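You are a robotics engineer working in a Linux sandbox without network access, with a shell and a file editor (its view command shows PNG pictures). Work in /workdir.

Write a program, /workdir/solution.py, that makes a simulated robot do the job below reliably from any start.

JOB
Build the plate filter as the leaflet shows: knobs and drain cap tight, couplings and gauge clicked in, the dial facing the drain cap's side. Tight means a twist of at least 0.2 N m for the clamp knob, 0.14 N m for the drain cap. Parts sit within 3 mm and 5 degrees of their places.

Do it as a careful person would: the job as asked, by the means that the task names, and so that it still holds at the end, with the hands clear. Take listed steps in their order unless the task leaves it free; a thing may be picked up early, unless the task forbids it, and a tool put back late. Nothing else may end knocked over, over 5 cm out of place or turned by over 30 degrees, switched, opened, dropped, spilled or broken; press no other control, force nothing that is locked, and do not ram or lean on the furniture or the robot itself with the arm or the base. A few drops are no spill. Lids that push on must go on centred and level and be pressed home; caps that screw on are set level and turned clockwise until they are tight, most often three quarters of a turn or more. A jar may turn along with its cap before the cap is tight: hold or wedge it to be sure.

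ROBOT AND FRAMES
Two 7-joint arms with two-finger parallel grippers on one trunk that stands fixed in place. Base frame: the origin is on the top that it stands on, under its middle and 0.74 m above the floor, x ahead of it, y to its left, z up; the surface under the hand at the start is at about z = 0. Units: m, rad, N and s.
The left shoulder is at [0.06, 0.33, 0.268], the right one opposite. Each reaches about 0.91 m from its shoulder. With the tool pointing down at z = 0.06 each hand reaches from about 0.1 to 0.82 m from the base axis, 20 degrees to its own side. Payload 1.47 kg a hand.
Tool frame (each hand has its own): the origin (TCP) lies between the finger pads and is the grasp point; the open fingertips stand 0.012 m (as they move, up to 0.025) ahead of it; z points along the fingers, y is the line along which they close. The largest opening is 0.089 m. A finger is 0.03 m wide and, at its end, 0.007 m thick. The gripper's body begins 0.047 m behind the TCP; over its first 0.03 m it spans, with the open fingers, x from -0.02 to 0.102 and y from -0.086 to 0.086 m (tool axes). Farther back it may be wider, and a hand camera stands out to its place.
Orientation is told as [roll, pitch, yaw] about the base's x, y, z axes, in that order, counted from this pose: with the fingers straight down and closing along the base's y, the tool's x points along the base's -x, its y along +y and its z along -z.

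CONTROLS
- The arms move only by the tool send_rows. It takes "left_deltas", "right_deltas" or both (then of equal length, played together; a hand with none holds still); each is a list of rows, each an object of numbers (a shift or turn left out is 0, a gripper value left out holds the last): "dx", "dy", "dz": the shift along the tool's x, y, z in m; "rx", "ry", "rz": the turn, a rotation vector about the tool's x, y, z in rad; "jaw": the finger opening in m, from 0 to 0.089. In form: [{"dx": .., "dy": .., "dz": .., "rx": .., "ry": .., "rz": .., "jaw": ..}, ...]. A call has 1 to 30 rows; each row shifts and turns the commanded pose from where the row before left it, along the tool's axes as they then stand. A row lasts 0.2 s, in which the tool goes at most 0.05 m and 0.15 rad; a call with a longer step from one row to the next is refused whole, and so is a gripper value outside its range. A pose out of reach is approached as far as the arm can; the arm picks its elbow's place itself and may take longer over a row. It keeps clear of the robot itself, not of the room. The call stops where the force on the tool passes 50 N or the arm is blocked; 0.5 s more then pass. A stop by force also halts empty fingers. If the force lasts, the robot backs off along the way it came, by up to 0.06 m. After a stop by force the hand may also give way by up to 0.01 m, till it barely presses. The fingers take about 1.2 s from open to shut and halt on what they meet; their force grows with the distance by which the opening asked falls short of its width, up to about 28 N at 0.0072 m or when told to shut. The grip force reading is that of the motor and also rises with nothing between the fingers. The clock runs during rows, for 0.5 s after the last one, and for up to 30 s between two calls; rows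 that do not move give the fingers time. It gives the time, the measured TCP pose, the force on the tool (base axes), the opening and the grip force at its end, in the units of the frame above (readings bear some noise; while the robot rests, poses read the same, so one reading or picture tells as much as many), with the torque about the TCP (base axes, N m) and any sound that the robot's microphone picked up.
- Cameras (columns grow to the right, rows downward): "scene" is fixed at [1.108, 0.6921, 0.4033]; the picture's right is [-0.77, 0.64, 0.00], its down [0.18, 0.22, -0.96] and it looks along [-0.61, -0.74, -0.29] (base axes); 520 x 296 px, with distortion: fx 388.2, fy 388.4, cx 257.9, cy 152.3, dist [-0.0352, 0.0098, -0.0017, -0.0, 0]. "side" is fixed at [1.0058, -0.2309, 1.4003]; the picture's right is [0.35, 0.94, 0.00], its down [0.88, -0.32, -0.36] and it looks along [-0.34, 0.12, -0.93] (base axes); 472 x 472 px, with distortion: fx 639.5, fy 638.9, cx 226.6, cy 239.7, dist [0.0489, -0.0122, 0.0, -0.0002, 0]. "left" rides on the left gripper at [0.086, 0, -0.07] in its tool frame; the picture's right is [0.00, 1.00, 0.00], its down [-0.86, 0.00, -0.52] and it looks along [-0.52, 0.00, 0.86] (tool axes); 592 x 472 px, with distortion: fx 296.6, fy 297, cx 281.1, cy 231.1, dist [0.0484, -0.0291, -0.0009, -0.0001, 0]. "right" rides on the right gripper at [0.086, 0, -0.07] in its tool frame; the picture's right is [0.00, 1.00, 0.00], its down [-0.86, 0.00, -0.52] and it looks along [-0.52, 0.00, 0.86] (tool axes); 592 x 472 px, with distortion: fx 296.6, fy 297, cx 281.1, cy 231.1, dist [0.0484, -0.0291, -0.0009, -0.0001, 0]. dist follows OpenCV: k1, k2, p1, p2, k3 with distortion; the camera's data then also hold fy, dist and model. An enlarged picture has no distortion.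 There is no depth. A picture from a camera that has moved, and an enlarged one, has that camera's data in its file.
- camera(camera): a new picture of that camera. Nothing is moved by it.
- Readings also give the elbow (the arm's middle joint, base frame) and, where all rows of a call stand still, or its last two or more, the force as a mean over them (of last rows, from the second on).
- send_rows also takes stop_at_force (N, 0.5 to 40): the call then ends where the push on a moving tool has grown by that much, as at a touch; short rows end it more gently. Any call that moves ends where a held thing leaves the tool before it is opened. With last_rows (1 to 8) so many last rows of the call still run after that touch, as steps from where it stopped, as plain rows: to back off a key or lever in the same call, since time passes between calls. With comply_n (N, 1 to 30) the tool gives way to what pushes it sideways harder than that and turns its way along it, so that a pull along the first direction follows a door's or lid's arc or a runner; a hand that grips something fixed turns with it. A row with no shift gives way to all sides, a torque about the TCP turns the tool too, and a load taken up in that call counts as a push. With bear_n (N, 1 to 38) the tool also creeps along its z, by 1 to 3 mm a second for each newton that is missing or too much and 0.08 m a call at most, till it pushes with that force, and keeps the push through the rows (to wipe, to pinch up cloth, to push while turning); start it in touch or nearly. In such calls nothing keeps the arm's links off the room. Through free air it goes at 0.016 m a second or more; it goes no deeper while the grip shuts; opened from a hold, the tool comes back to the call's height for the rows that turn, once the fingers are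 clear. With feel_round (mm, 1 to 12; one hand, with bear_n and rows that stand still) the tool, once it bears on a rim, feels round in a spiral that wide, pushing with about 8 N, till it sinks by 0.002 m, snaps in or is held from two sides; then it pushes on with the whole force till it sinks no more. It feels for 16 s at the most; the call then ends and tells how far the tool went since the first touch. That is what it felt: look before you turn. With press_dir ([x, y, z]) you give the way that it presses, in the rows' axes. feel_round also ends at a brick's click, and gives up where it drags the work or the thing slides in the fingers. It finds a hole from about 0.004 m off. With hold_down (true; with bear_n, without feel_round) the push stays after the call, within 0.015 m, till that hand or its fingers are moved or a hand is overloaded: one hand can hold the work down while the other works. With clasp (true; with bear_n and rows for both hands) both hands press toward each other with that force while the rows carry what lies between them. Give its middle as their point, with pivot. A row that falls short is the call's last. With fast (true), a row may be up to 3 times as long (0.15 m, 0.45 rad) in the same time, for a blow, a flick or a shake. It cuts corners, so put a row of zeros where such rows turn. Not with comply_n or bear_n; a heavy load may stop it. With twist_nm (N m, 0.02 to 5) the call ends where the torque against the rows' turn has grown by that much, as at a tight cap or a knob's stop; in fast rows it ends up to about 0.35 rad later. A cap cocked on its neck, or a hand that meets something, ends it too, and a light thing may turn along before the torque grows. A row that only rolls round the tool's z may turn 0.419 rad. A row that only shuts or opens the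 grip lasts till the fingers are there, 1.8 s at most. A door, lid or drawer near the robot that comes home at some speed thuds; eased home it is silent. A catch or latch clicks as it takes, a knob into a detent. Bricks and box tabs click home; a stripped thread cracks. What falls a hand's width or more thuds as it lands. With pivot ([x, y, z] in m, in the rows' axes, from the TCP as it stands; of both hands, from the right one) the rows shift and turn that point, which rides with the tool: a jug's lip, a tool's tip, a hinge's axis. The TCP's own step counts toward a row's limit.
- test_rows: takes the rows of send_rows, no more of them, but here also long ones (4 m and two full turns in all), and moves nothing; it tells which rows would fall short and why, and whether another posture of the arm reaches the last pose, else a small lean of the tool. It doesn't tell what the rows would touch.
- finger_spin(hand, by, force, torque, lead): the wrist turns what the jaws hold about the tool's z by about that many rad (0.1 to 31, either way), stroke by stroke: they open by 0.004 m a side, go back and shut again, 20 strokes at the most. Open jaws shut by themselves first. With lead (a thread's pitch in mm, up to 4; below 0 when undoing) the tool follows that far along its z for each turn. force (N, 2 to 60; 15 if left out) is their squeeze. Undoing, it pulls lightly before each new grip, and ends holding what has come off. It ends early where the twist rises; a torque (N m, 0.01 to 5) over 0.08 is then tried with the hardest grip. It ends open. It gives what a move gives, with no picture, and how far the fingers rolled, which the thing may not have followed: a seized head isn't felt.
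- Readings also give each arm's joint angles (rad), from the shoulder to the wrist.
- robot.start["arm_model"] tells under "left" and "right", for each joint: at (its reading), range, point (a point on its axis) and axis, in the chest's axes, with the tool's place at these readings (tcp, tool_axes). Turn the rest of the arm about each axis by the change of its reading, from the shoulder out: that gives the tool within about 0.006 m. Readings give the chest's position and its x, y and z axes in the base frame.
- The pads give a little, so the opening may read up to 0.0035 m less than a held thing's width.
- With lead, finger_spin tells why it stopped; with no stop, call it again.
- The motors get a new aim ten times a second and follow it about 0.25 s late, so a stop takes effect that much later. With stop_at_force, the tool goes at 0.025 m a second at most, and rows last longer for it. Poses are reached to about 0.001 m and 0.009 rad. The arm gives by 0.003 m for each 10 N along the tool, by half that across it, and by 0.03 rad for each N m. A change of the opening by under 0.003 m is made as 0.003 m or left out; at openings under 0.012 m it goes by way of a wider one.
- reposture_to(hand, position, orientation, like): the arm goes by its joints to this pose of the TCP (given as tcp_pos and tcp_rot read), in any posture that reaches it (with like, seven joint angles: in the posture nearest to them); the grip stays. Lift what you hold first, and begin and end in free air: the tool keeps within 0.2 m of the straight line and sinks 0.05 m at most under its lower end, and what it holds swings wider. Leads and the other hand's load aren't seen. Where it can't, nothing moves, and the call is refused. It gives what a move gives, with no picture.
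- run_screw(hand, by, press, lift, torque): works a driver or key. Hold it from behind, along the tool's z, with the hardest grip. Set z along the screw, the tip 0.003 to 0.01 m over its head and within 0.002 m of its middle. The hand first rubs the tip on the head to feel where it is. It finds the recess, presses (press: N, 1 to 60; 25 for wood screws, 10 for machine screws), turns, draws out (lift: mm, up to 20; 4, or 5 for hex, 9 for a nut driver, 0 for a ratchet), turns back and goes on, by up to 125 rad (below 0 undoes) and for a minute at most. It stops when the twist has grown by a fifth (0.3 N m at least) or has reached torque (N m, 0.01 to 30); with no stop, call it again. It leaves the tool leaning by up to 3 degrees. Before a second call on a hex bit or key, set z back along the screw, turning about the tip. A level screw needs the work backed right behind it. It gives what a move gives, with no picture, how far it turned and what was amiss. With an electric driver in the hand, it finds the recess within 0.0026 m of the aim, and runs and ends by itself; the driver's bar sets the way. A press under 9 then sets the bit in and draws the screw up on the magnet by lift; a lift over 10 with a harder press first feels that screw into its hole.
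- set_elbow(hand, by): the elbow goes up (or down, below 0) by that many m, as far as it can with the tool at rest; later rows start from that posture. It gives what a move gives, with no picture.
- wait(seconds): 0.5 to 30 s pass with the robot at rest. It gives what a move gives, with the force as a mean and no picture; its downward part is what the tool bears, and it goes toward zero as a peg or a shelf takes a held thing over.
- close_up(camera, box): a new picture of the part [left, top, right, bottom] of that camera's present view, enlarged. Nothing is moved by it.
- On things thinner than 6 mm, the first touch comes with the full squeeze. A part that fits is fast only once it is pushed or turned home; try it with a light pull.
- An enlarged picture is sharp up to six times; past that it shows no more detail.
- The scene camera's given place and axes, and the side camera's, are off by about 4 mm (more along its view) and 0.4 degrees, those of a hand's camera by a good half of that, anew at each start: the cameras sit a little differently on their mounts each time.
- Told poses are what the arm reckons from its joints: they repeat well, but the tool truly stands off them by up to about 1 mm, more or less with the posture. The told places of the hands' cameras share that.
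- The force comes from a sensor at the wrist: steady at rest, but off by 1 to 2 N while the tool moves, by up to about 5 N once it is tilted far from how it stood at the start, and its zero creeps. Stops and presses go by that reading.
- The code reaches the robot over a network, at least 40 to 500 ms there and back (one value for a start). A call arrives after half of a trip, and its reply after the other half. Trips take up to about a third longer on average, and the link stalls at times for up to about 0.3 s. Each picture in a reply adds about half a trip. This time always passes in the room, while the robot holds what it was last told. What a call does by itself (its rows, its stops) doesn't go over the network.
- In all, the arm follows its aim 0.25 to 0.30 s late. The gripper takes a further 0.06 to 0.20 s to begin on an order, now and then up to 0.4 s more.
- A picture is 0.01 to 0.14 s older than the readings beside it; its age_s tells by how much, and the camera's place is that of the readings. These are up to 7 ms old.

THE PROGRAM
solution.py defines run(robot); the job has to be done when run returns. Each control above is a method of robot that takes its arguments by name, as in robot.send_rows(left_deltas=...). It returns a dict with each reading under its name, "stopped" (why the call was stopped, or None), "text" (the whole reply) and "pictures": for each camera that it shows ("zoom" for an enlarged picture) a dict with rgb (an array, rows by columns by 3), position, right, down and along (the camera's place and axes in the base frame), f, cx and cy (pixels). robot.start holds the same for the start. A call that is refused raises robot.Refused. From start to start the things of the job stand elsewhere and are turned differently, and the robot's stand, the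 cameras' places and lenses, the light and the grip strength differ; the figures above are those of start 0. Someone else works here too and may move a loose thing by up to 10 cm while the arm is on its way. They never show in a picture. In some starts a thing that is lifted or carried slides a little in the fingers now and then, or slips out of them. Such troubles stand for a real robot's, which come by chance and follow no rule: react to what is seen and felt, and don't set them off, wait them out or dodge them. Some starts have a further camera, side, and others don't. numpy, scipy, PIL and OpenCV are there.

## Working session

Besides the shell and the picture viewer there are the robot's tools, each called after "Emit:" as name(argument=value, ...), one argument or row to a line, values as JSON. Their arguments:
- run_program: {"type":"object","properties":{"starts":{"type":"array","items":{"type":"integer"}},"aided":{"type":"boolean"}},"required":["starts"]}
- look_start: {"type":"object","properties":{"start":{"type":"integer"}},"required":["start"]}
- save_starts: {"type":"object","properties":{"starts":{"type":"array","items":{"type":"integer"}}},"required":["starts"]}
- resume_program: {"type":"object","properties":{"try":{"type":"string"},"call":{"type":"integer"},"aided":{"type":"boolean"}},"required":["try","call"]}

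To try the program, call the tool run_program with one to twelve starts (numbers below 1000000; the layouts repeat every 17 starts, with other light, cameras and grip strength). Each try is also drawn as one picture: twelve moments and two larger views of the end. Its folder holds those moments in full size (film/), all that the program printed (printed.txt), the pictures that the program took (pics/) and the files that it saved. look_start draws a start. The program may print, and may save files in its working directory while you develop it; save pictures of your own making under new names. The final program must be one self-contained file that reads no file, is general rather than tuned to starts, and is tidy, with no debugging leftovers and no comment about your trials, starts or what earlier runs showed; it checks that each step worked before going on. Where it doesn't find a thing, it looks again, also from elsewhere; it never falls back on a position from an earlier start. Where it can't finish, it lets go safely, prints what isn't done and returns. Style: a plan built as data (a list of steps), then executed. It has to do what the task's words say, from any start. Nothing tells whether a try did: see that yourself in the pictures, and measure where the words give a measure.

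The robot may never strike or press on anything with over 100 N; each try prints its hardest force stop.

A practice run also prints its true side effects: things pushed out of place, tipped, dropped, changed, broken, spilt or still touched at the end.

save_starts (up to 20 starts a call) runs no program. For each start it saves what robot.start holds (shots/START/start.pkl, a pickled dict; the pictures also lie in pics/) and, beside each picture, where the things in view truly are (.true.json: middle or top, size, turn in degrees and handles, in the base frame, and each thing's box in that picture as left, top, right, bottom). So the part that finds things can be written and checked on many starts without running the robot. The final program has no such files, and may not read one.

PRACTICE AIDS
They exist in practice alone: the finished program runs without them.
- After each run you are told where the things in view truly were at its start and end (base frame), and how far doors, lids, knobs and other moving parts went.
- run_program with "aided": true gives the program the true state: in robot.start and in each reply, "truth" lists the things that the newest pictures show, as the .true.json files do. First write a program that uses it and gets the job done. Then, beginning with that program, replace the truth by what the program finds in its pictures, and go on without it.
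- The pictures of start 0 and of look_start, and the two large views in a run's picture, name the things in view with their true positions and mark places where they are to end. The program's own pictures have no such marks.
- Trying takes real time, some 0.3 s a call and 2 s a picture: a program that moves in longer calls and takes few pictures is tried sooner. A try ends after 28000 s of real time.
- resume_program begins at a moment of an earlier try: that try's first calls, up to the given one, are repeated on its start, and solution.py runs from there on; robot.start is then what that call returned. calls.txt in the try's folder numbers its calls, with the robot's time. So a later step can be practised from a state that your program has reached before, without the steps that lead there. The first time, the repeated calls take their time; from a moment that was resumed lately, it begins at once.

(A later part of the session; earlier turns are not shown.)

Emit:
run_program(
  starts=[1000,1001,1002,1003,1004,1005,1006,1007,1008,1009,1010,1011],
)

```text
start 1000: the program ran to its end; ended at 1562 s after 1129 calls; force stops 0; side effects: none; picture: runs/041_start1000/film.png
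truly, at the start (base frame, m): feed plate middle [0.535, -0.27, 0.021], turned 90.0 degrees; coarse pad middle [0.645, 0.23, 0.019], turned 90.0 degrees; drain plate middle [0.635, -0.415, 0.021], turned 90.0 degrees; coarse pad middle [0.565, 0.07, 0.019], turned 90.0 degrees; feed plate middle [0.435, -0.415, 0.021], turned 90.0 degrees; fine pad middle [0.645, 0.07, 0.019], turned 90.0 degrees; drain plate middle [0.635, -0.27, 0.021], turned 90.0 degrees; fine pad middle [0.565, 0.15, 0.019], turned 90.0 degrees; feed plate middle [0.535, -0.415, 0.021], turned 90.0 degrees; fine pad middle [0.645, 0.15, 0.019], turned 90.0 degrees; filter head middle [0.41, -0.278, 0.028], turned 174.0 degrees; clamp knob middle [0.428, -0.039, 0.023], turned 82.0 degrees; clamp knob middle [0.485, 0.14, 0.023], turned 90.0 degrees; inlet coupling middle [0.725, 0.151, 0.01], turned 2.0 degrees; outlet coupling middle [0.422, 0.014, 0.018], turned -43.0 degrees; drain cap middle [0.515, 0.211, 0.017], turned -78.0 degrees
truly, at the end (base frame, m): feed plate middle [0.499, -0.08, 0.044], turned 90.0 degrees; coarse pad middle [0.5, -0.08, 0.063], turned 10.0 degrees; drain plate middle [0.5, -0.081, 0.085], turned 90.0 degrees; coarse pad middle [0.499, -0.08, 0.049], turned 179.0 degrees; feed plate middle [0.499, -0.081, 0.099], turned 90.0 degrees; fine pad middle [0.499, -0.081, 0.105], turned 106.0 degrees; drain plate middle [0.5, -0.08, 0.057], turned 90.0 degrees; fine pad middle [0.499, -0.081, 0.077], turned 92.0 degrees; feed plate middle [0.5, -0.08, 0.071], turned 90.0 degrees; fine pad middle [0.499, -0.08, 0.091], turned 0.0 degrees; filter head middle [0.499, -0.08, 0.122], turned 90.0 degrees; clamp knob middle [0.499, -0.038, 0.136], turned -125.0 degrees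; clamp knob middle [0.499, -0.122, 0.136], turned -14.0 degrees; inlet coupling middle [0.565, -0.142, 0.055], turned 155.0 degrees; outlet coupling middle [0.565, -0.018, 0.055], turned 89.0 degrees; drain cap middle [0.565, -0.08, 0.038], turned -77.0 degrees
The plate filter is built.

start 1001: the program ran to its end; ended at 1732 s after 1174 calls; force stops 0; side effects: none; picture: runs/041_start1001/film.png
truly, at the start (base frame, m): feed plate middle [0.535, -0.17, 0.021], turned 90.0 degrees; coarse pad middle [0.645, 0.33, 0.019], turned 90.0 degrees; drain plate middle [0.635, -0.315, 0.021], turned 90.0 degrees; coarse pad middle [0.565, 0.17, 0.019], turned 90.0 degrees; feed plate middle [0.435, -0.315, 0.021], turned 90.0 degrees; fine pad middle [0.645, 0.17, 0.019], turned 90.0 degrees; drain plate middle [0.635, -0.17, 0.021], turned 90.0 degrees; fine pad middle [0.565, 0.25, 0.019], turned 90.0 degrees; feed plate middle [0.535, -0.315, 0.021], turned 90.0 degrees; fine pad middle [0.645, 0.25, 0.019], turned 90.0 degrees; filter head middle [0.435, -0.17, 0.03], turned 90.0 degrees; clamp knob middle [0.453, 0.236, 0.023], turned -123.0 degrees; clamp knob middle [0.653, 0.021, 0.023], turned 65.0 degrees; inlet coupling middle [0.378, 0.188, 0.018], turned -80.0 degrees; outlet coupling middle [0.394, 0.11, 0.018], turned -3.0 degrees; drain cap middle [0.497, 0.294, 0.017], turned -63.0 degrees
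truly, at the end (base frame, m): feed plate middle [0.5, 0.02, 0.071], turned 90.0 degrees; coarse pad middle [0.5, 0.021, 0.063], turned -118.0 degrees; drain plate middle [0.499, 0.02, 0.057], turned 90.0 degrees; coarse pad middle [0.5, 0.018, 0.049], turned 0.0 degrees; feed plate middle [0.5, 0.02, 0.099], turned 90.0 degrees; fine pad middle [0.5, 0.021, 0.105], turned 16.0 degrees; drain plate middle [0.5, 0.02, 0.085], turned 90.0 degrees; fine pad middle [0.501, 0.019, 0.077], turned 107.0 degrees; feed plate middle [0.5, 0.019, 0.044], turned 90.0 degrees; fine pad middle [0.5, 0.02, 0.091], turned 76.0 degrees; filter head middle [0.499, 0.02, 0.122], turned 90.0 degrees; clamp knob middle [0.5, -0.022, 0.137], turned 138.0 degrees; clamp knob middle [0.5, 0.062, 0.136], turned -69.0 degrees; inlet coupling middle [0.566, -0.042, 0.055], turned 67.0 degrees; outlet coupling middle [0.566, 0.082, 0.055], turned 62.0 degrees; drain cap middle [0.566, 0.02, 0.038], turned 16.0 degrees
The plate filter is built.

start 1002: the program ran to its end; ended at 1608 s after 1156 calls; force stops 0; side effects: none; picture: runs/041_start1002/film.png
truly, at the start (base frame, m): feed plate middle [0.535, -0.17, 0.021], turned 90.0 degrees; coarse pad middle [0.645, 0.33, 0.019], turned 90.0 degrees; drain plate middle [0.635, -0.315, 0.021], turned 90.0 degrees; coarse pad middle [0.565, 0.17, 0.019], turned 90.0 degrees; feed plate middle [0.435, -0.315, 0.021], turned 90.0 degrees; fine pad middle [0.645, 0.17, 0.019], turned 90.0 degrees; drain plate middle [0.635, -0.17, 0.021], turned 90.0 degrees; fine pad middle [0.565, 0.25, 0.019], turned 90.0 degrees; feed plate middle [0.535, -0.315, 0.021], turned 90.0 degrees; fine pad middle [0.645, 0.25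, 0.019], turned 90.0 degrees; filter head middle [0.392, -0.181, 0.027], turned -94.0 degrees; clamp knob middle [0.373, 0.123, 0.023], turned 160.0 degrees; clamp knob middle [0.46, 0.145, 0.023], turned 43.0 degrees; inlet coupling middle [0.438, 0.232, 0.018], turned -53.0 degrees; outlet coupling middle [0.406, -0.011, 0.018], turned 64.0 degrees; drain cap middle [0.552, 0.374, 0.017], turned 44.0 degrees
truly, at the end (base frame, m): feed plate middle [0.5, 0.021, 0.071], turned 90.0 degrees; coarse pad middle [0.5, 0.02, 0.063], turned 22.0 degrees; drain plate middle [0.499, 0.02, 0.057], turned 90.0 degrees; coarse pad middle [0.501, 0.02, 0.049], turned 76.0 degrees; feed plate middle [0.501, 0.02, 0.099], turned 90.0 degrees; fine pad middle [0.5, 0.02, 0.105], turned 165.0 degrees; drain plate middle [0.5, 0.02, 0.085], turned 90.0 degrees; fine pad middle [0.5, 0.021, 0.077], turned 77.0 degrees; feed plate middle [0.501, 0.02, 0.044], turned 90.0 degrees; fine pad middle [0.5, 0.019, 0.091], turned 30.0 degrees; filter head middle [0.5, 0.02, 0.122], turned -90.0 degrees; clamp knob middle [0.5, -0.022, 0.137], turned -159.0 degrees; clamp knob middle [0.5, 0.062, 0.136], turned -68.0 degrees; inlet coupling middle [0.566, -0.042, 0.055], turned -68.0 degrees; outlet coupling middle [0.566, 0.082, 0.055], turned 69.0 degrees; drain cap middle [0.566, 0.02, 0.038], turned 45.0 degrees
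The plate filter is built.

start 1003: the program ran to its end; ended at 1747 s after 1100 calls; force stops 0; side effects: none; picture: runs/041_start1003/film.png
truly, at the start (base frame, m): feed plate middle [0.535, -0.27, 0.021], turned 90.0 degrees; coarse pad middle [0.645, 0.23, 0.019], turned 90.0 degrees; drain plate middle [0.635, -0.415, 0.021], turned 90.0 degrees; coarse pad middle [0.565, 0.07, 0.019], turned 90.0 degrees; feed plate middle [0.435, -0.415, 0.021], turned 90.0 degrees; fine pad middle [0.645, 0.07, 0.019], turned 90.0 degrees; drain plate middle [0.635, -0.27, 0.021], turned 90.0 degrees; fine pad middle [0.565, 0.15, 0.019], turned 90.0 degrees; feed plate middle [0.535, -0.415, 0.021], turned 90.0 degrees; fine pad middle [0.645, 0.15, 0.019], turned 90.0 degrees; filter head middle [0.435, -0.27, 0.03], turned 90.0 degrees; clamp knob middle [0.709, 0.142, 0.015], turned 55.0 degrees; clamp knob middle [0.475, 0.163, 0.023], turned 49.0 degrees; inlet coupling middle [0.649, -0.007, 0.018], turned 124.0 degrees; outlet coupling middle [0.636, -0.074, 0.018], turned -36.0 degrees; drain cap middle [0.589, 0.289, 0.017], turned 161.0 degrees
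truly, at the end (base frame, m): feed plate middle [0.501, -0.08, 0.044], turned 90.0 degrees; coarse pad middle [0.501, -0.08, 0.063], turned 30.0 degrees; drain plate middle [0.5, -0.081, 0.085], turned 90.0 degrees; coarse pad middle [0.5, -0.08, 0.049], turned 180.0 degrees; feed plate middle [0.501, -0.079, 0.099], turned 90.0 degrees; fine pad middle [0.5, -0.08, 0.091], turned 150.0 degrees; drain plate middle [0.501, -0.08, 0.057], turned 90.0 degrees; fine pad middle [0.5, -0.081, 0.077], turned 76.0 degrees; feed plate middle [0.5, -0.081, 0.071], turned 90.0 degrees; fine pad middle [0.5, -0.08, 0.105], turned 1.0 degrees; filter head middle [0.5, -0.08, 0.122], turned 90.0 degrees; clamp knob middle [0.5, -0.038, 0.136], turned -100.0 degrees; clamp knob middle [0.5, -0.122, 0.137], turned -58.0 degrees; inlet coupling middle [0.566, -0.142, 0.055], turned -63.0 degrees; outlet coupling middle [0.566, -0.018, 0.055], turned 139.0 degrees; drain cap middle [0.566, -0.08, 0.038], turned 167.0 degrees
The plate filter is built.

start 1004: the program ran to its end; ended at 3971 s after 3189 calls; force stops 0; side effects: none; picture: runs/041_start1004/film.png
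truly, at the start (base frame, m): feed plate middle [0.535, -0.22, 0.021], turned 90.0 degrees; coarse pad middle [0.645, 0.28, 0.019], turned 90.0 degrees; drain plate middle [0.635, -0.365, 0.021], turned 90.0 degrees; coarse pad middle [0.565, 0.12, 0.019], turned 90.0 degrees; feed plate middle [0.435, -0.365, 0.021], turned 90.0 degrees; fine pad middle [0.645, 0.12, 0.019], turned 90.0 degrees; drain plate middle [0.635, -0.22, 0.021], turned 90.0 degrees; fine pad middle [0.565, 0.2, 0.019], turned 90.0 degrees; feed plate middle [0.535, -0.365, 0.021], turned 90.0 degrees; fine pad middle [0.645, 0.2, 0.019], turned 90.0 degrees; filter head middle [0.428, -0.234, 0.029], turned 151.0 degrees; clamp knob middle [0.627, 0.028, 0.023], turned 26.0 degrees; clamp knob middle [0.435, 0.165, 0.02], turned -38.0 degrees; inlet coupling middle [0.412, -0.063, 0.018], turned -119.0 degrees; outlet coupling middle [0.381, 0.172, 0.018], turned -171.0 degrees; drain cap middle [0.573, 0.304, 0.017], turned -39.0 degrees
truly, at the end (base frame, m): feed plate middle [0.5, -0.03, 0.071], turned 90.0 degrees; coarse pad middle [0.5, -0.03, 0.063], turned 7.0 degrees; drain plate middle [0.5, -0.029, 0.057], turned 90.0 degrees; coarse pad middle [0.5, -0.03, 0.049], turned 1.0 degrees; feed plate middle [0.5, -0.03, 0.096], turned 90.0 degrees; fine pad middle [0.5, -0.03, 0.101], turned 77.0 degrees; drain plate middle [0.499, -0.029, 0.085], turned 90.0 degrees; fine pad middle [0.5, -0.03, 0.076], turned -116.0 degrees; feed plate middle [0.5, -0.031, 0.043], turned 90.0 degrees; fine pad middle [0.516, 0.051, 0.031], turned 133.0 degrees; filter head middle [0.499, -0.03, 0.119], turned 90.0 degrees; clamp knob middle [0.5, -0.072, 0.138], turned 48.0 degrees; clamp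 knob middle [0.5, 0.012, 0.138], turned 111.0 degrees; inlet coupling middle [0.566, -0.092, 0.055], turned -69.0 degrees; outlet coupling middle [0.566, 0.032, 0.055], turned -135.0 degrees; drain cap middle [0.566, -0.03, 0.038], turned -39.0 degrees
layer 4: drain plate on the rods: the drain plate slipped out of the fingers
layer 4: fine pad in its plate: the fine pad slipped out of the fingers
gauge clicked in: the gauge did not stay in its seat
gauge clicked in: the gauge did not stay in its seat
gauge clicked in: the gauge did not stay in its seat
gauge clicked in: there is no clear way to take the gauge to its place
gauge clicked in: there is no clear way to take the gauge to its place
gauge clicked in: there is no clear way to take the gauge to its place
Not done: gauge clicked in; dial still toward the drain cap's side

start 1005: the program ran to its end; ended at 1557 s after 1153 calls; force stops 0; side effects: none; picture: runs/041_start1005/film.png
truly, at the start (base frame, m): feed plate middle [0.485, -0.17, 0.021], turned 90.0 degrees; coarse pad middle [0.595, 0.33, 0.019], turned 90.0 degrees; drain plate middle [0.585, -0.315, 0.021], turned 90.0 degrees; coarse pad middle [0.515, 0.17, 0.019], turned 90.0 degrees; feed plate middle [0.385, -0.315, 0.021], turned 90.0 degrees; fine pad middle [0.595, 0.17, 0.019], turned 90.0 degrees; drain plate middle [0.585, -0.17, 0.021], turned 90.0 degrees; fine pad middle [0.515, 0.25, 0.019], turned 90.0 degrees; feed plate middle [0.485, -0.315, 0.021], turned 90.0 degrees; fine pad middle [0.595, 0.25, 0.019], turned 90.0 degrees; filter head middle [0.339, -0.195, 0.026], turned -90.0 degrees; clamp knob middle [0.593, 0.114, 0.023], turned 156.0 degrees; clamp knob middle [0.325, -0.002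, 0.023], turned 15.0 degrees; inlet coupling middle [0.379, 0.124, 0.018], turned 97.0 degrees; outlet coupling middle [0.405, 0.264, 0.018], turned 94.0 degrees; drain cap middle [0.479, 0.336, 0.017], turned -80.0 degrees
truly, at the end (base frame, m): feed plate middle [0.45, 0.02, 0.044], turned 90.0 degrees; coarse pad middle [0.45, 0.02, 0.063], turned 91.0 degrees; drain plate middle [0.45, 0.02, 0.085], turned 90.0 degrees; coarse pad middle [0.45, 0.02, 0.049], turned 76.0 degrees; feed plate middle [0.449, 0.02, 0.099], turned 90.0 degrees; fine pad middle [0.45, 0.02, 0.105], turned -44.0 degrees; drain plate middle [0.45, 0.02, 0.057], turned 90.0 degrees; fine pad middle [0.45, 0.021, 0.077], turned 76.0 degrees; feed plate middle [0.45, 0.021, 0.071], turned 90.0 degrees; fine pad middle [0.45, 0.021, 0.091], turned 76.0 degrees; filter head middle [0.45, 0.02, 0.122], turned -89.0 degrees; clamp knob middle [0.45, 0.062, 0.136], turned 55.0 degrees; clamp knob middle [0.45, -0.022, 0.137], turned -105.0 degrees; inlet coupling middle [0.516, -0.042, 0.055], turned -82.0 degrees; outlet coupling middle [0.516, 0.082, 0.055], turned -135.0 degrees; drain cap middle [0.516, 0.02, 0.038], turned -6.0 degrees
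The plate filter is built.

start 1006: the program ran to its end; ended at 1600 s after 1107 calls; force stops 0; side effects: none; picture: runs/041_start1006/film.png
truly, at the start (base frame, m): feed plate middle [0.535, -0.17, 0.021], turned 90.0 degrees; coarse pad middle [0.645, 0.33, 0.019], turned 90.0 degrees; drain plate middle [0.635, -0.315, 0.021], turned 90.0 degrees; coarse pad middle [0.565, 0.17, 0.019], turned 90.0 degrees; feed plate middle [0.435, -0.315, 0.021], turned 90.0 degrees; fine pad middle [0.645, 0.17, 0.019], turned 90.0 degrees; drain plate middle [0.635, -0.17, 0.021], turned 90.0 degrees; fine pad middle [0.565, 0.25, 0.019], turned 90.0 degrees; feed plate middle [0.535, -0.315, 0.021], turned 90.0 degrees; fine pad middle [0.645, 0.25, 0.019], turned 90.0 degrees; filter head middle [0.425, -0.187, 0.03], turned -77.0 degrees; clamp knob middle [0.385, 0.09, 0.023], turned 133.0 degrees; clamp knob middle [0.459, 0.157, 0.023], turned -118.0 degrees; inlet coupling middle [0.613, 0.061, 0.018], turned -110.0 degrees; outlet coupling middle [0.719, 0.226, 0.01], turned 52.0 degrees; drain cap middle [0.514, 0.386, 0.017], turned -110.0 degrees
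truly, at the end (base frame, m): feed plate middle [0.5, 0.02, 0.071], turned 90.0 degrees; coarse pad middle [0.5, 0.02, 0.063], turned -6.0 degrees; drain plate middle [0.5, 0.02, 0.085], turned 90.0 degrees; coarse pad middle [0.5, 0.021, 0.049], turned 77.0 degrees; feed plate middle [0.5, 0.02, 0.099], turned 90.0 degrees; fine pad middle [0.499, 0.02, 0.105], turned 1.0 degrees; drain plate middle [0.499, 0.021, 0.057], turned 90.0 degrees; fine pad middle [0.5, 0.02, 0.077], turned 79.0 degrees; feed plate middle [0.5, 0.02, 0.044], turned 90.0 degrees; fine pad middle [0.5, 0.019, 0.091], turned 91.0 degrees; filter head middle [0.499, 0.02, 0.122], turned -90.0 degrees; clamp knob middle [0.5, -0.022, 0.137], turned 28.0 degrees; clamp knob middle [0.5, 0.062, 0.136], turned 110.0 degrees; inlet coupling middle [0.566, -0.042, 0.055], turned -111.0 degrees; outlet coupling middle [0.566, 0.082, 0.055], turned -156.0 degrees; drain cap middle [0.566, 0.02, 0.038], turned -108.0 degrees
The plate filter is built.

start 1007: the program ran to its end; ended at 1736 s after 1185 calls; force stops 1, the hardest at 50 N; side effects: none; picture: runs/041_start1007/film.png
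truly, at the start (base frame, m): feed plate middle [0.535, -0.27, 0.021], turned 90.0 degrees; coarse pad middle [0.645, 0.23, 0.019], turned 90.0 degrees; drain plate middle [0.635, -0.415, 0.021], turned 90.0 degrees; coarse pad middle [0.565, 0.07, 0.019], turned 90.0 degrees; feed plate middle [0.435, -0.415, 0.021], turned 90.0 degrees; fine pad middle [0.645, 0.07, 0.019], turned 90.0 degrees; drain plate middle [0.635, -0.27, 0.021], turned 90.0 degrees; fine pad middle [0.565, 0.15, 0.019], turned 90.0 degrees; feed plate middle [0.535, -0.415, 0.021], turned 90.0 degrees; fine pad middle [0.645, 0.15, 0.019], turned 90.0 degrees; filter head middle [0.435, -0.27, 0.03], turned 90.0 degrees; clamp knob middle [0.629, -0.091, 0.023], turned -22.0 degrees; clamp knob middle [0.305, 0.166, 0.015], turned 35.0 degrees; inlet coupling middle [0.629, -0.037, 0.018], turned -125.0 degrees; outlet coupling middle [0.388, 0.061, 0.018], turned -47.0 degrees; drain cap middle [0.527, 0.203, 0.017], turned 107.0 degrees
truly, at the end (base frame, m): feed plate middle [0.499, -0.08, 0.071], turned 90.0 degrees; coarse pad middle [0.499, -0.08, 0.063], turned 106.0 degrees; drain plate middle [0.499, -0.079, 0.085], turned 90.0 degrees; coarse pad middle [0.499, -0.08, 0.049], turned -104.0 degrees; feed plate middle [0.499, -0.08, 0.099], turned 90.0 degrees; fine pad middle [0.5, -0.08, 0.105], turned 0.0 degrees; drain plate middle [0.499, -0.08, 0.057], turned 90.0 degrees; fine pad middle [0.5, -0.08, 0.077], turned 0.0 degrees; feed plate middle [0.5, -0.079, 0.044], turned 90.0 degrees; fine pad middle [0.499, -0.08, 0.091], turned 15.0 degrees; filter head middle [0.499, -0.079, 0.122], turned 90.0 degrees; clamp knob middle [0.499, -0.122, 0.137], turned -37.0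 degrees; clamp knob middle [0.499, -0.038, 0.136], turned -129.0 degrees; inlet coupling middle [0.565, -0.142, 0.055], turned -80.0 degrees; outlet coupling middle [0.565, -0.018, 0.055], turned 122.0 degrees; drain cap middle [0.565, -0.08, 0.038], turned -178.0 degrees
first knob on its rod: the fingers missed the knob
The plate filter is built.

start 1008: the program ran to its end; ended at 1956 s after 1269 calls; force stops 0; side effects: none; picture: runs/041_start1008/film.png
truly, at the start (base frame, m): feed plate middle [0.535, -0.27, 0.021], turned 90.0 degrees; coarse pad middle [0.645, 0.23, 0.019], turned 90.0 degrees; drain plate middle [0.635, -0.415, 0.021], turned 90.0 degrees; coarse pad middle [0.565, 0.07, 0.019], turned 90.0 degrees; feed plate middle [0.435, -0.415, 0.021], turned 90.0 degrees; fine pad middle [0.645, 0.07, 0.019], turned 90.0 degrees; drain plate middle [0.635, -0.27, 0.021], turned 90.0 degrees; fine pad middle [0.565, 0.15, 0.019], turned 90.0 degrees; feed plate middle [0.535, -0.415, 0.021], turned 90.0 degrees; fine pad middle [0.645, 0.15, 0.019], turned 90.0 degrees; filter head middle [0.435, -0.27, 0.03], turned 90.0 degrees; clamp knob middle [0.382, -0.012, 0.023], turned 55.0 degrees; clamp knob middle [0.697, 0.059, 0.023], turned 170.0 degrees; inlet coupling middle [0.621, -0.018, 0.018], turned 6.0 degrees; outlet coupling middle [0.505, 0.097, 0.018], turned -169.0 degrees; drain cap middle [0.568, 0.276, 0.017], turned 69.0 degrees
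truly, at the end (base frame, m): feed plate middle [0.501, -0.08, 0.044], turned 90.0 degrees; coarse pad middle [0.501, -0.08, 0.063], turned -131.0 degrees; drain plate middle [0.5, -0.081, 0.085], turned 90.0 degrees; coarse pad middle [0.501, -0.08, 0.049], turned 76.0 degrees; feed plate middle [0.5, -0.08, 0.099], turned 90.0 degrees; fine pad middle [0.5, -0.08, 0.105], turned 6.0 degrees; drain plate middle [0.501, -0.08, 0.057], turned 90.0 degrees; fine pad middle [0.5, -0.081, 0.077], turned 61.0 degrees; feed plate middle [0.501, -0.081, 0.071], turned 90.0 degrees; fine pad middle [0.5, -0.081, 0.091], turned 150.0 degrees; filter head middle [0.5, -0.08, 0.122], turned 90.0 degrees; clamp knob middle [0.5, -0.122, 0.137], turned -57.0 degrees; clamp knob middle [0.5, -0.038, 0.136], turned 39.0 degrees; inlet coupling middle [0.566, -0.142, 0.055], turned 97.0 degrees; outlet coupling middle [0.566, -0.018, 0.055], turned 98.0 degrees; drain cap middle [0.566, -0.08, 0.038], turned 146.0 degrees
red coupling in its port: the fingers missed the red coupling
The plate filter is built.

start 1009: the program ran to its end; ended at 1776 s after 1259 calls; force stops 0; side effects: none; picture: runs/041_start1009/film.png
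truly, at the start (base frame, m): feed plate middle [0.535, -0.27, 0.021], turned 90.0 degrees; coarse pad middle [0.645, 0.23, 0.019], turned 90.0 degrees; drain plate middle [0.635, -0.415, 0.021], turned 90.0 degrees; coarse pad middle [0.565, 0.07, 0.019], turned 90.0 degrees; feed plate middle [0.435, -0.415, 0.021], turned 90.0 degrees; fine pad middle [0.645, 0.07, 0.019], turned 90.0 degrees; drain plate middle [0.635, -0.27, 0.021], turned 90.0 degrees; fine pad middle [0.565, 0.15, 0.019], turned 90.0 degrees; feed plate middle [0.535, -0.415, 0.021], turned 90.0 degrees; fine pad middle [0.645, 0.15, 0.019], turned 90.0 degrees; filter head middle [0.422, -0.286, 0.03], turned -111.0 degrees; clamp knob middle [0.697, 0.045, 0.023], turned -99.0 degrees; clamp knob middle [0.432, 0.042, 0.023], turned -122.0 degrees; inlet coupling middle [0.696, 0.162, 0.018], turned -133.0 degrees; outlet coupling middle [0.476, 0.119, 0.018], turned -132.0 degrees; drain cap middle [0.47, 0.209, 0.017], turned 86.0 degrees
truly, at the end (base frame, m): feed plate middle [0.5, -0.08, 0.071], turned 90.0 degrees; coarse pad middle [0.5, -0.08, 0.063], turned 15.0 degrees; drain plate middle [0.5, -0.079, 0.057], turned 90.0 degrees; coarse pad middle [0.501, -0.079, 0.049], turned 180.0 degrees; feed plate middle [0.499, -0.08, 0.099], turned 90.0 degrees; fine pad middle [0.5, -0.08, 0.105], turned 0.0 degrees; drain plate middle [0.5, -0.079, 0.085], turned -90.0 degrees; fine pad middle [0.5, -0.08, 0.077], turned 62.0 degrees; feed plate middle [0.5, -0.079, 0.044], turned 90.0 degrees; fine pad middle [0.5, -0.08, 0.091], turned 30.0 degrees; filter head middle [0.5, -0.079, 0.122], turned -90.0 degrees; clamp knob middle [0.5, -0.038, 0.136], turned 121.0 degrees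; clamp knob middle [0.5, -0.122, 0.136], turned -132.0 degrees; inlet coupling middle [0.565, -0.142, 0.055], turned 26.0 degrees; outlet coupling middle [0.566, -0.018, 0.055], turned 97.0 degrees; drain cap middle [0.566, -0.08, 0.038], turned 144.0 degrees
layer 2: drain plate on the rods: the drain plate would not go down into place
The plate filter is built.

start 1010: the program ran to its end; ended at 1614 s after 1072 calls; force stops 0; side effects: none; picture: runs/041_start1010/film.png
truly, at the start (base frame, m): feed plate middle [0.535, -0.27, 0.021], turned 90.0 degrees; coarse pad middle [0.645, 0.23, 0.019], turned 90.0 degrees; drain plate middle [0.635, -0.415, 0.021], turned 90.0 degrees; coarse pad middle [0.565, 0.07, 0.019], turned 90.0 degrees; feed plate middle [0.435, -0.415, 0.021], turned 90.0 degrees; fine pad middle [0.645, 0.07, 0.019], turned 90.0 degrees; drain plate middle [0.635, -0.27, 0.021], turned 90.0 degrees; fine pad middle [0.565, 0.15, 0.019], turned 90.0 degrees; feed plate middle [0.535, -0.415, 0.021], turned 90.0 degrees; fine pad middle [0.645, 0.15, 0.019], turned 90.0 degrees; filter head middle [0.396, -0.232, 0.027], turned 92.0 degrees; clamp knob middle [0.623, -0.116, 0.023], turned -2.0 degrees; clamp knob middle [0.422, -0.037, 0.023], turned -14.0 degrees; inlet coupling middle [0.441, 0.068, 0.018], turned 78.0 degrees; outlet coupling middle [0.646, 0.018, 0.018], turned 172.0 degrees; drain cap middle [0.709, 0.187, 0.013], turned -62.0 degrees
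truly, at the end (base frame, m): feed plate middle [0.5, -0.081, 0.044], turned 90.0 degrees; coarse pad middle [0.5, -0.081, 0.063], turned 91.0 degrees; drain plate middle [0.499, -0.081, 0.085], turned 90.0 degrees; coarse pad middle [0.499, -0.08, 0.049], turned 180.0 degrees; feed plate middle [0.499, -0.081, 0.099], turned 90.0 degrees; fine pad middle [0.5, -0.081, 0.105], turned 77.0 degrees; drain plate middle [0.499, -0.081, 0.057], turned 90.0 degrees; fine pad middle [0.499, -0.08, 0.077], turned 77.0 degrees; feed plate middle [0.499, -0.081, 0.071], turned 90.0 degrees; fine pad middle [0.5, -0.08, 0.091], turned 30.0 degrees; filter head middle [0.499, -0.08, 0.122], turned 90.0 degrees; clamp knob middle [0.499, -0.122, 0.136], turned -37.0 degrees; clamp knob middle [0.499, -0.038, 0.136], turned 179.0 degrees; inlet coupling middle [0.565, -0.142, 0.055], turned -94.0 degrees; outlet coupling middle [0.565, -0.018, 0.055], turned 133.0 degrees; drain cap middle [0.565, -0.08, 0.038], turned 165.0 degrees
The plate filter is built.

start 1011: the program ran to its end; ended at 1742 s after 1116 calls; force stops 1, the hardest at 50 N; side effects: none; picture: runs/041_start1011/film.png
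truly, at the start (base frame, m): feed plate middle [0.535, -0.17, 0.021], turned 90.0 degrees; coarse pad middle [0.645, 0.33, 0.019], turned 90.0 degrees; drain plate middle [0.635, -0.315, 0.021], turned 90.0 degrees; coarse pad middle [0.565, 0.17, 0.019], turned 90.0 degrees; feed plate middle [0.435, -0.315, 0.021], turned 90.0 degrees; fine pad middle [0.645, 0.17, 0.019], turned 90.0 degrees; drain plate middle [0.635, -0.17, 0.021], turned 90.0 degrees; fine pad middle [0.565, 0.25, 0.019], turned 90.0 degrees; feed plate middle [0.535, -0.315, 0.021], turned 90.0 degrees; fine pad middle [0.645, 0.25, 0.019], turned 90.0 degrees; filter head middle [0.419, -0.188, 0.029], turned -160.0 degrees; clamp knob middle [0.663, 0.1, 0.023], turned 118.0 degrees; clamp knob middle [0.406, 0.068, 0.023], turned -5.0 degrees; inlet coupling middle [0.465, 0.187, 0.018], turned 35.0 degrees; outlet coupling middle [0.438, 0.242, 0.018], turned 66.0 degrees; drain cap middle [0.622, 0.389, 0.017], turned -67.0 degrees
truly, at the end (base frame, m): feed plate middle [0.5, 0.019, 0.071], turned 90.0 degrees; coarse pad middle [0.501, 0.019, 0.063], turned 92.0 degrees; drain plate middle [0.5, 0.019, 0.057], turned 90.0 degrees; coarse pad middle [0.501, 0.02, 0.049], turned 11.0 degrees; feed plate middle [0.5, 0.019, 0.099], turned 90.0 degrees; fine pad middle [0.5, 0.02, 0.105], turned 92.0 degrees; drain plate middle [0.5, 0.019, 0.085], turned 90.0 degrees; fine pad middle [0.5, 0.019, 0.077], turned 91.0 degrees; feed plate middle [0.5, 0.019, 0.044], turned 90.0 degrees; fine pad middle [0.5, 0.019, 0.091], turned 15.0 degrees; filter head middle [0.5, 0.019, 0.122], turned -90.0 degrees; clamp knob middle [0.5, 0.062, 0.136], turned -12.0 degrees; clamp knob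 middle [0.5, -0.022, 0.136], turned -119.0 degrees; inlet coupling middle [0.566, -0.042, 0.055], turned 42.0 degrees; outlet coupling middle [0.566, 0.082, 0.055], turned 23.0 degrees; drain cap middle [0.566, 0.02, 0.038], turned 12.0 degrees
The plate filter is built.
```

```bash
cd /workdir && cp -r src src_041 && ls runs/041_start1004 | head; ls runs/041_start1004/pics | wc -l; grep -n -i "left the tool\|thud" runs/041_start1004/calls.txt | head; sed -n 1,5p runs/041_start1004/calls.txt | cut -c1-300; cat trace.py.txt; cat tb.py
```

```text
calls.txt
film
film.png
pics
printed.txt
solution.py
1568
1 0.9 s send_rows
2 2.0 s send_rows
3 3.7 s reposture_to
4 6.8 s send_rows
5 8.2 s reposture_to
import sys,glob,time,pickle,os,functools,traceback,copy
np.set_printoptions(precision=4,suppress=True,linewidth=200)
_out=open('dbg.txt','w'); _T0=time.time()
class _S: moves=[]; calls=0; clock=0; depth=0; truth=[]; nfit=0; pics=0
def P(*a): print('%4d %5.0f %4.0f'%(_S.calls,_S.clock,time.time()-_T0),' '*_S.depth+' '.join(str(x) for x in a),file=_out,flush=True)
def fp(T):
    return '(%.1f %.1f %.1f|t%.1f y%.1f)'%(*(T[:3,3]*1000),np.degrees(tilt_of(T)),np.degrees(np.arctan2(T[1,1],T[0,1]))-90)
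def ft(T):
    yaw,lean=yaw_and_lean(T[:3,:3]); return '(%.1f %.1f %.1f|y%.3f l%.3f,%.3f)'%(*(T[:3,3]*1000),yaw,*lean[:2])
def _extra(l): return [x[:330] for x in l['text'].split('\n') if x and not x.startswith(('left','right','chest','clock'))]
def show(a,tag=''):
    l=a.reply; h=a.side
    ex=[x[:330] for x in l['text'].split('\n') if x and not x.startswith(('left','right','chest','clock'))]
    ex=[x.split('; the commanded')[0].replace('the force on the tool changed by as much as was asked','FORCE') for x in ex]
    P(f"{tag} {h[0]}{ft(a.pose)} r{a.roll:.2f} q3 {a.joints[2]:.1f} g{a.edge_gaps(a.joints[None])[0]*1000:.0f} F{a.force} T{a.twist} w{a.opening*1000:.1f}",ex or '')
class Counted:
    def __init__(s,robot,calls=0): s.r=robot; s.start=robot.start; s.Refused=robot.Refused; _S.calls=calls
    def __getattr__(s,n):
        f=getattr(s.r,n)
        def g(**k):
            _S.calls+=1
            r=f(**k); _S.clock=r.get('clock',_S.clock)
            if n=='set_elbow': P('ELBOW',k['hand'],r[k['hand']+'_elbow'],r[k['hand']+'_joint angles'],_extra(r))
            if n in('send_rows','reposture_to'): _S.moves.append((_S.calls,n,k,{h:r[h+'_joint angles'] for h in('left','right')},r['clock']))
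            if n=='close_up': _S.pics+=1
            if n=='test_rows' and 'fall short' in r['text']: P('TEST',r['text'][:300])
            if n=='reposture_to': P('REPOSTURE',sys._getframe(4).f_code.co_name,k['hand'][0],np.round(r[k['hand']+'_joint angles'],2).tolist(),'off like %.2f'%np.abs(np.array(k['like'])-r[k['hand']+'_joint angles']).max(),_extra(r) or '')
            return r
        return g
def truth_of(robot,cam='scene'): return robot.camera(camera=cam).get('truth',[])
def near(T,p):
    t=min(T,key=lambda t:np.linalg.norm(np.array(t['centre'])-p)); return {k:v for k,v in t.items() if k not in('box','size')}
def _wrap(owner,name,after=None,before=None):
    f=getattr(owner,name) if owner else globals()[name]
    @functools.wraps(f)
    def g(*a,**k):
        if before: before(*a,**k)
        _S.depth+=1; t=time.process_time()
        try: r=f(*a,**k)
        finally: _S.depth-=1
        if after: after(r,time.process_time()-t,*a,**k)
        return r
    if owner: setattr(owner,name,g)
    else: globals()[name]=g
def _draw(v,shape,pose):
    im=v.rgb.copy(); m=EdgeMatch(shape,pose,v,0.001)
    if m.count:
        px,_=v.project(apply(pose,m.points)); vote=m.pull(pose,0.0003)[2]
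        for p,w in zip(px,vote): cv2.circle(im,tuple(int(round(x)) for x in p),1,(0,255,255) if w>0.4 else (255,0,255),-1)
    return im
os.makedirs('fits',exist_ok=True)
def _keep(tag,shape,pose,views,score):
    cv2.imwrite('fits/%04d_%s_%s.jpg'%(_S.calls,tag.replace(' ','_'),('%.2f'%score)[2:]),np.hstack([_draw(v,shape,pose) for v in views[:3]])[...,::-1])
def _fit(r,t,shape,pose,views,*a,**k):
    who=sys._getframe(2).f_code.co_name
    if who=='<genexpr>': who=sys._getframe(3).f_code.co_name
    if who in('check_load','check_base','recover_base') or who=='calibrate':
        d=(apply(r[0],shape.middle)-apply(pose,shape.middle))*1000; rv=np.degrees(rotvec_of(r[0][:3,:3]@pose[:3,:3].T))
        P(who,'%.2f'%r[1],fp(r[0]),'d',d.round(1),'rot',rv.round(1)); _keep(who,shape,r[0],views,r[1])
_wrap(None,'fit',_fit)
def _measure(r,t,kind,guess,views,*a,**k):
    who=sys._getframe(2).f_code.co_name
    if who=='<genexpr>': who=sys._getframe(3).f_code.co_name
    if who in('examine','sight'):
        P(who,kind.name,'%.2f'%r.score,fp(r.pose),'d',((r.middle-apply(guess,kind.shape.middle))*1000).round(1),'nv',len(views)); _keep(who+kind.name,kind.shape,r.pose,views,r.score)
_wrap(None,'measure',_measure)
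def _send(r,t,a,rows,**k):
    if k or not r or VERBOSE or (len(rows)==1 and list(rows[0])==['jaw'] and rows[0]['jaw']<a.opening-0.001) or any(w in a.reply['text'] for w in ('heard','leant')) or sys._getframe(2).f_code.co_name=='push_straight': show(a,'send%d %s'%(len(rows),{x:(round(float(y),2) if np.isscalar(y) else '') for x,y in k.items()} or ''))
VERBOSE=False
_wrap(Arm,'send',_send)
def _route(r,t,*a):
    if r:
        h=lambda h:'%s%s c%.2f r%.1f o%.0f'%(h.arm.side[0],ft(h.tool),h.cost,h.arm.roll_at(h.tool),h.opening*1000)
        P('ROUTE' if r.final else 'DETOUR',r.part.kind.name,fp(r.part.pose),'pick',h(r.pick),'put',h(r.put),'g%.2f cpu%.1f'%(r.pick.grip.cost,t))
_wrap(None,'best_route',_route)
def _stock(r,t,b,views,*a):
    P('stock cpu%.1f'%t,'MISSING',[k.name for k in b.missing()],'; '.join('%s %.2f %s'%(p.kind.name,p.score,fp(p.pose)) for p in b.loose))
    vs=[copy.copy(v) for v in views]
    for v in vs: v.maps=v.labels=v.tones=None; v.in_the_way=[]
    pickle.dump(([vars(v) for v in vs],b.base,b.leaflet),open('stock%04d.pkl'%_S.calls,'wb'))
_wrap(Bench,'take_stock',_stock)
_wrap(Bench,'calibrate',lambda r,t,b,a:P('mount',(a.mount_error[:3,3]*1000).round(1),np.degrees(rotvec_of(a.mount_error[:3,:3])).round(2),a.gains))
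_wrap(None,'find_leaflet',lambda r,t,*a:P('leaflet',r is not None and fp(r),'cpu%.1f'%t))
_wrap(None,'find_base',lambda r,t,*a:P('find_base',r[0] is not None and fp(r[0]),r[1]))
_wrap(None,'clear_hands',before=lambda b,tr:P('TROUBLE',repr(tr)))
def _isat(r,t,a,pose):
    if not r: P('MISSED',a.side,ft(pose),'by',np.array(apart(a.pose,pose)),ft(a.pose),a.joints,a.reply['text'][:200].replace('\n',' | '))
_wrap(Arm,'is_at',_isat)
def _settle(r,t,a,pose,finely=False):
    if finely: P('settled',((a.pose[:3,3]-pose[:3,3])*1000).round(2),'%.4f'%apart(a.pose,pose)[1],'q3 %.2f'%a.joints[2])
_wrap(Arm,'settle',_settle)
def _pol(r,t,part,views,*a,**k):
    if sys._getframe(2).f_code.co_name=='examine': P('polished',r.kind.name,'%.2f'%r.score,fp(r.pose),'cpu%.1f'%t)
_wrap(None,'polished',_pol)
_wrap(None,'push_straight',lambda r,t,*a:P('PUSH',r))
def checkpoint(b,k):
    st=dict(calls=_S.calls,base=b.base,mat=b.mat,leaflet=b.leaflet,loose=[(p.kind.name,p.pose,p.score) for p in b.loose],built=[(p.kind.name,p.pose,p.score) for p in b.built],
            arms=[dict(mount_error=a.mount_error,gains=a.gains,jaw=a.jaw) for a in b.arms])
    pickle.dump(st,open('step%02d.pkl'%k,'wb')); pickle.dump(_S.moves,open('moves.pkl','wb'))
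def restore(b,st):
    b.base,b.mat,b.leaflet=st['base'],st['mat'],st['leaflet']
    b.loose,b.built=([Part(KINDS[n],p,s) for n,p,s in st[key]] for key in('loose','built'))
    for a,d in zip(b.arms,st['arms']): vars(a).update(d); a.edge=apply(b.leaflet@LEAFLET_LEAN,LEAFLET_EDGE)
def resumed(robot):
    d=pickle.load(open('/workdir/shots/0/start.pkl','rb'))
    robot.start.setdefault('arm_model',d['arm_model'])
    robot.start.setdefault('pictures',{})
    for h in('left','right'): robot.start['pictures'].setdefault(h,d['pictures'][h])
def drive(robot,steps=None,state=None):
    st=state and pickle.load(open('/workdir/runs/'+state,'rb'))
    if st: resumed(robot)
    b=Bench(Counted(robot,st['calls'] if st else 0)); plan=make_plan()
    if st: restore(b,st)
    for k in steps if steps is not None else range(len(plan)):
        checkpoint(b,k); P('=== STEP',k,plan[k].outcome)
        try:
            if not execute(b,plan[k]): P('GAVE UP'); break
        except Exception: P(traceback.format_exc()); print('CRASH',k); break
    else: checkpoint(b,k+1); P('=== DONE'); print('DONE')
    if steps is None:
        for a in b.arms: trouble_with(b.park,a)
    return b
# traced build: self-contained snapshot of src + trace, so src can be edited while it runs
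import glob,sys
src=''.join(open(f).read() for f in sorted(glob.glob('/workdir/src/*.py')))
open('/workdir/solution.py','w').write(src+'\n'+open('/workdir/trace.py.txt').read()+'\nATTEMPTS=%s\ndef run(robot):\n    drive(robot%s)\n'%(sys.argv[1],','+sys.argv[2] if len(sys.argv)>2 else ''))
```

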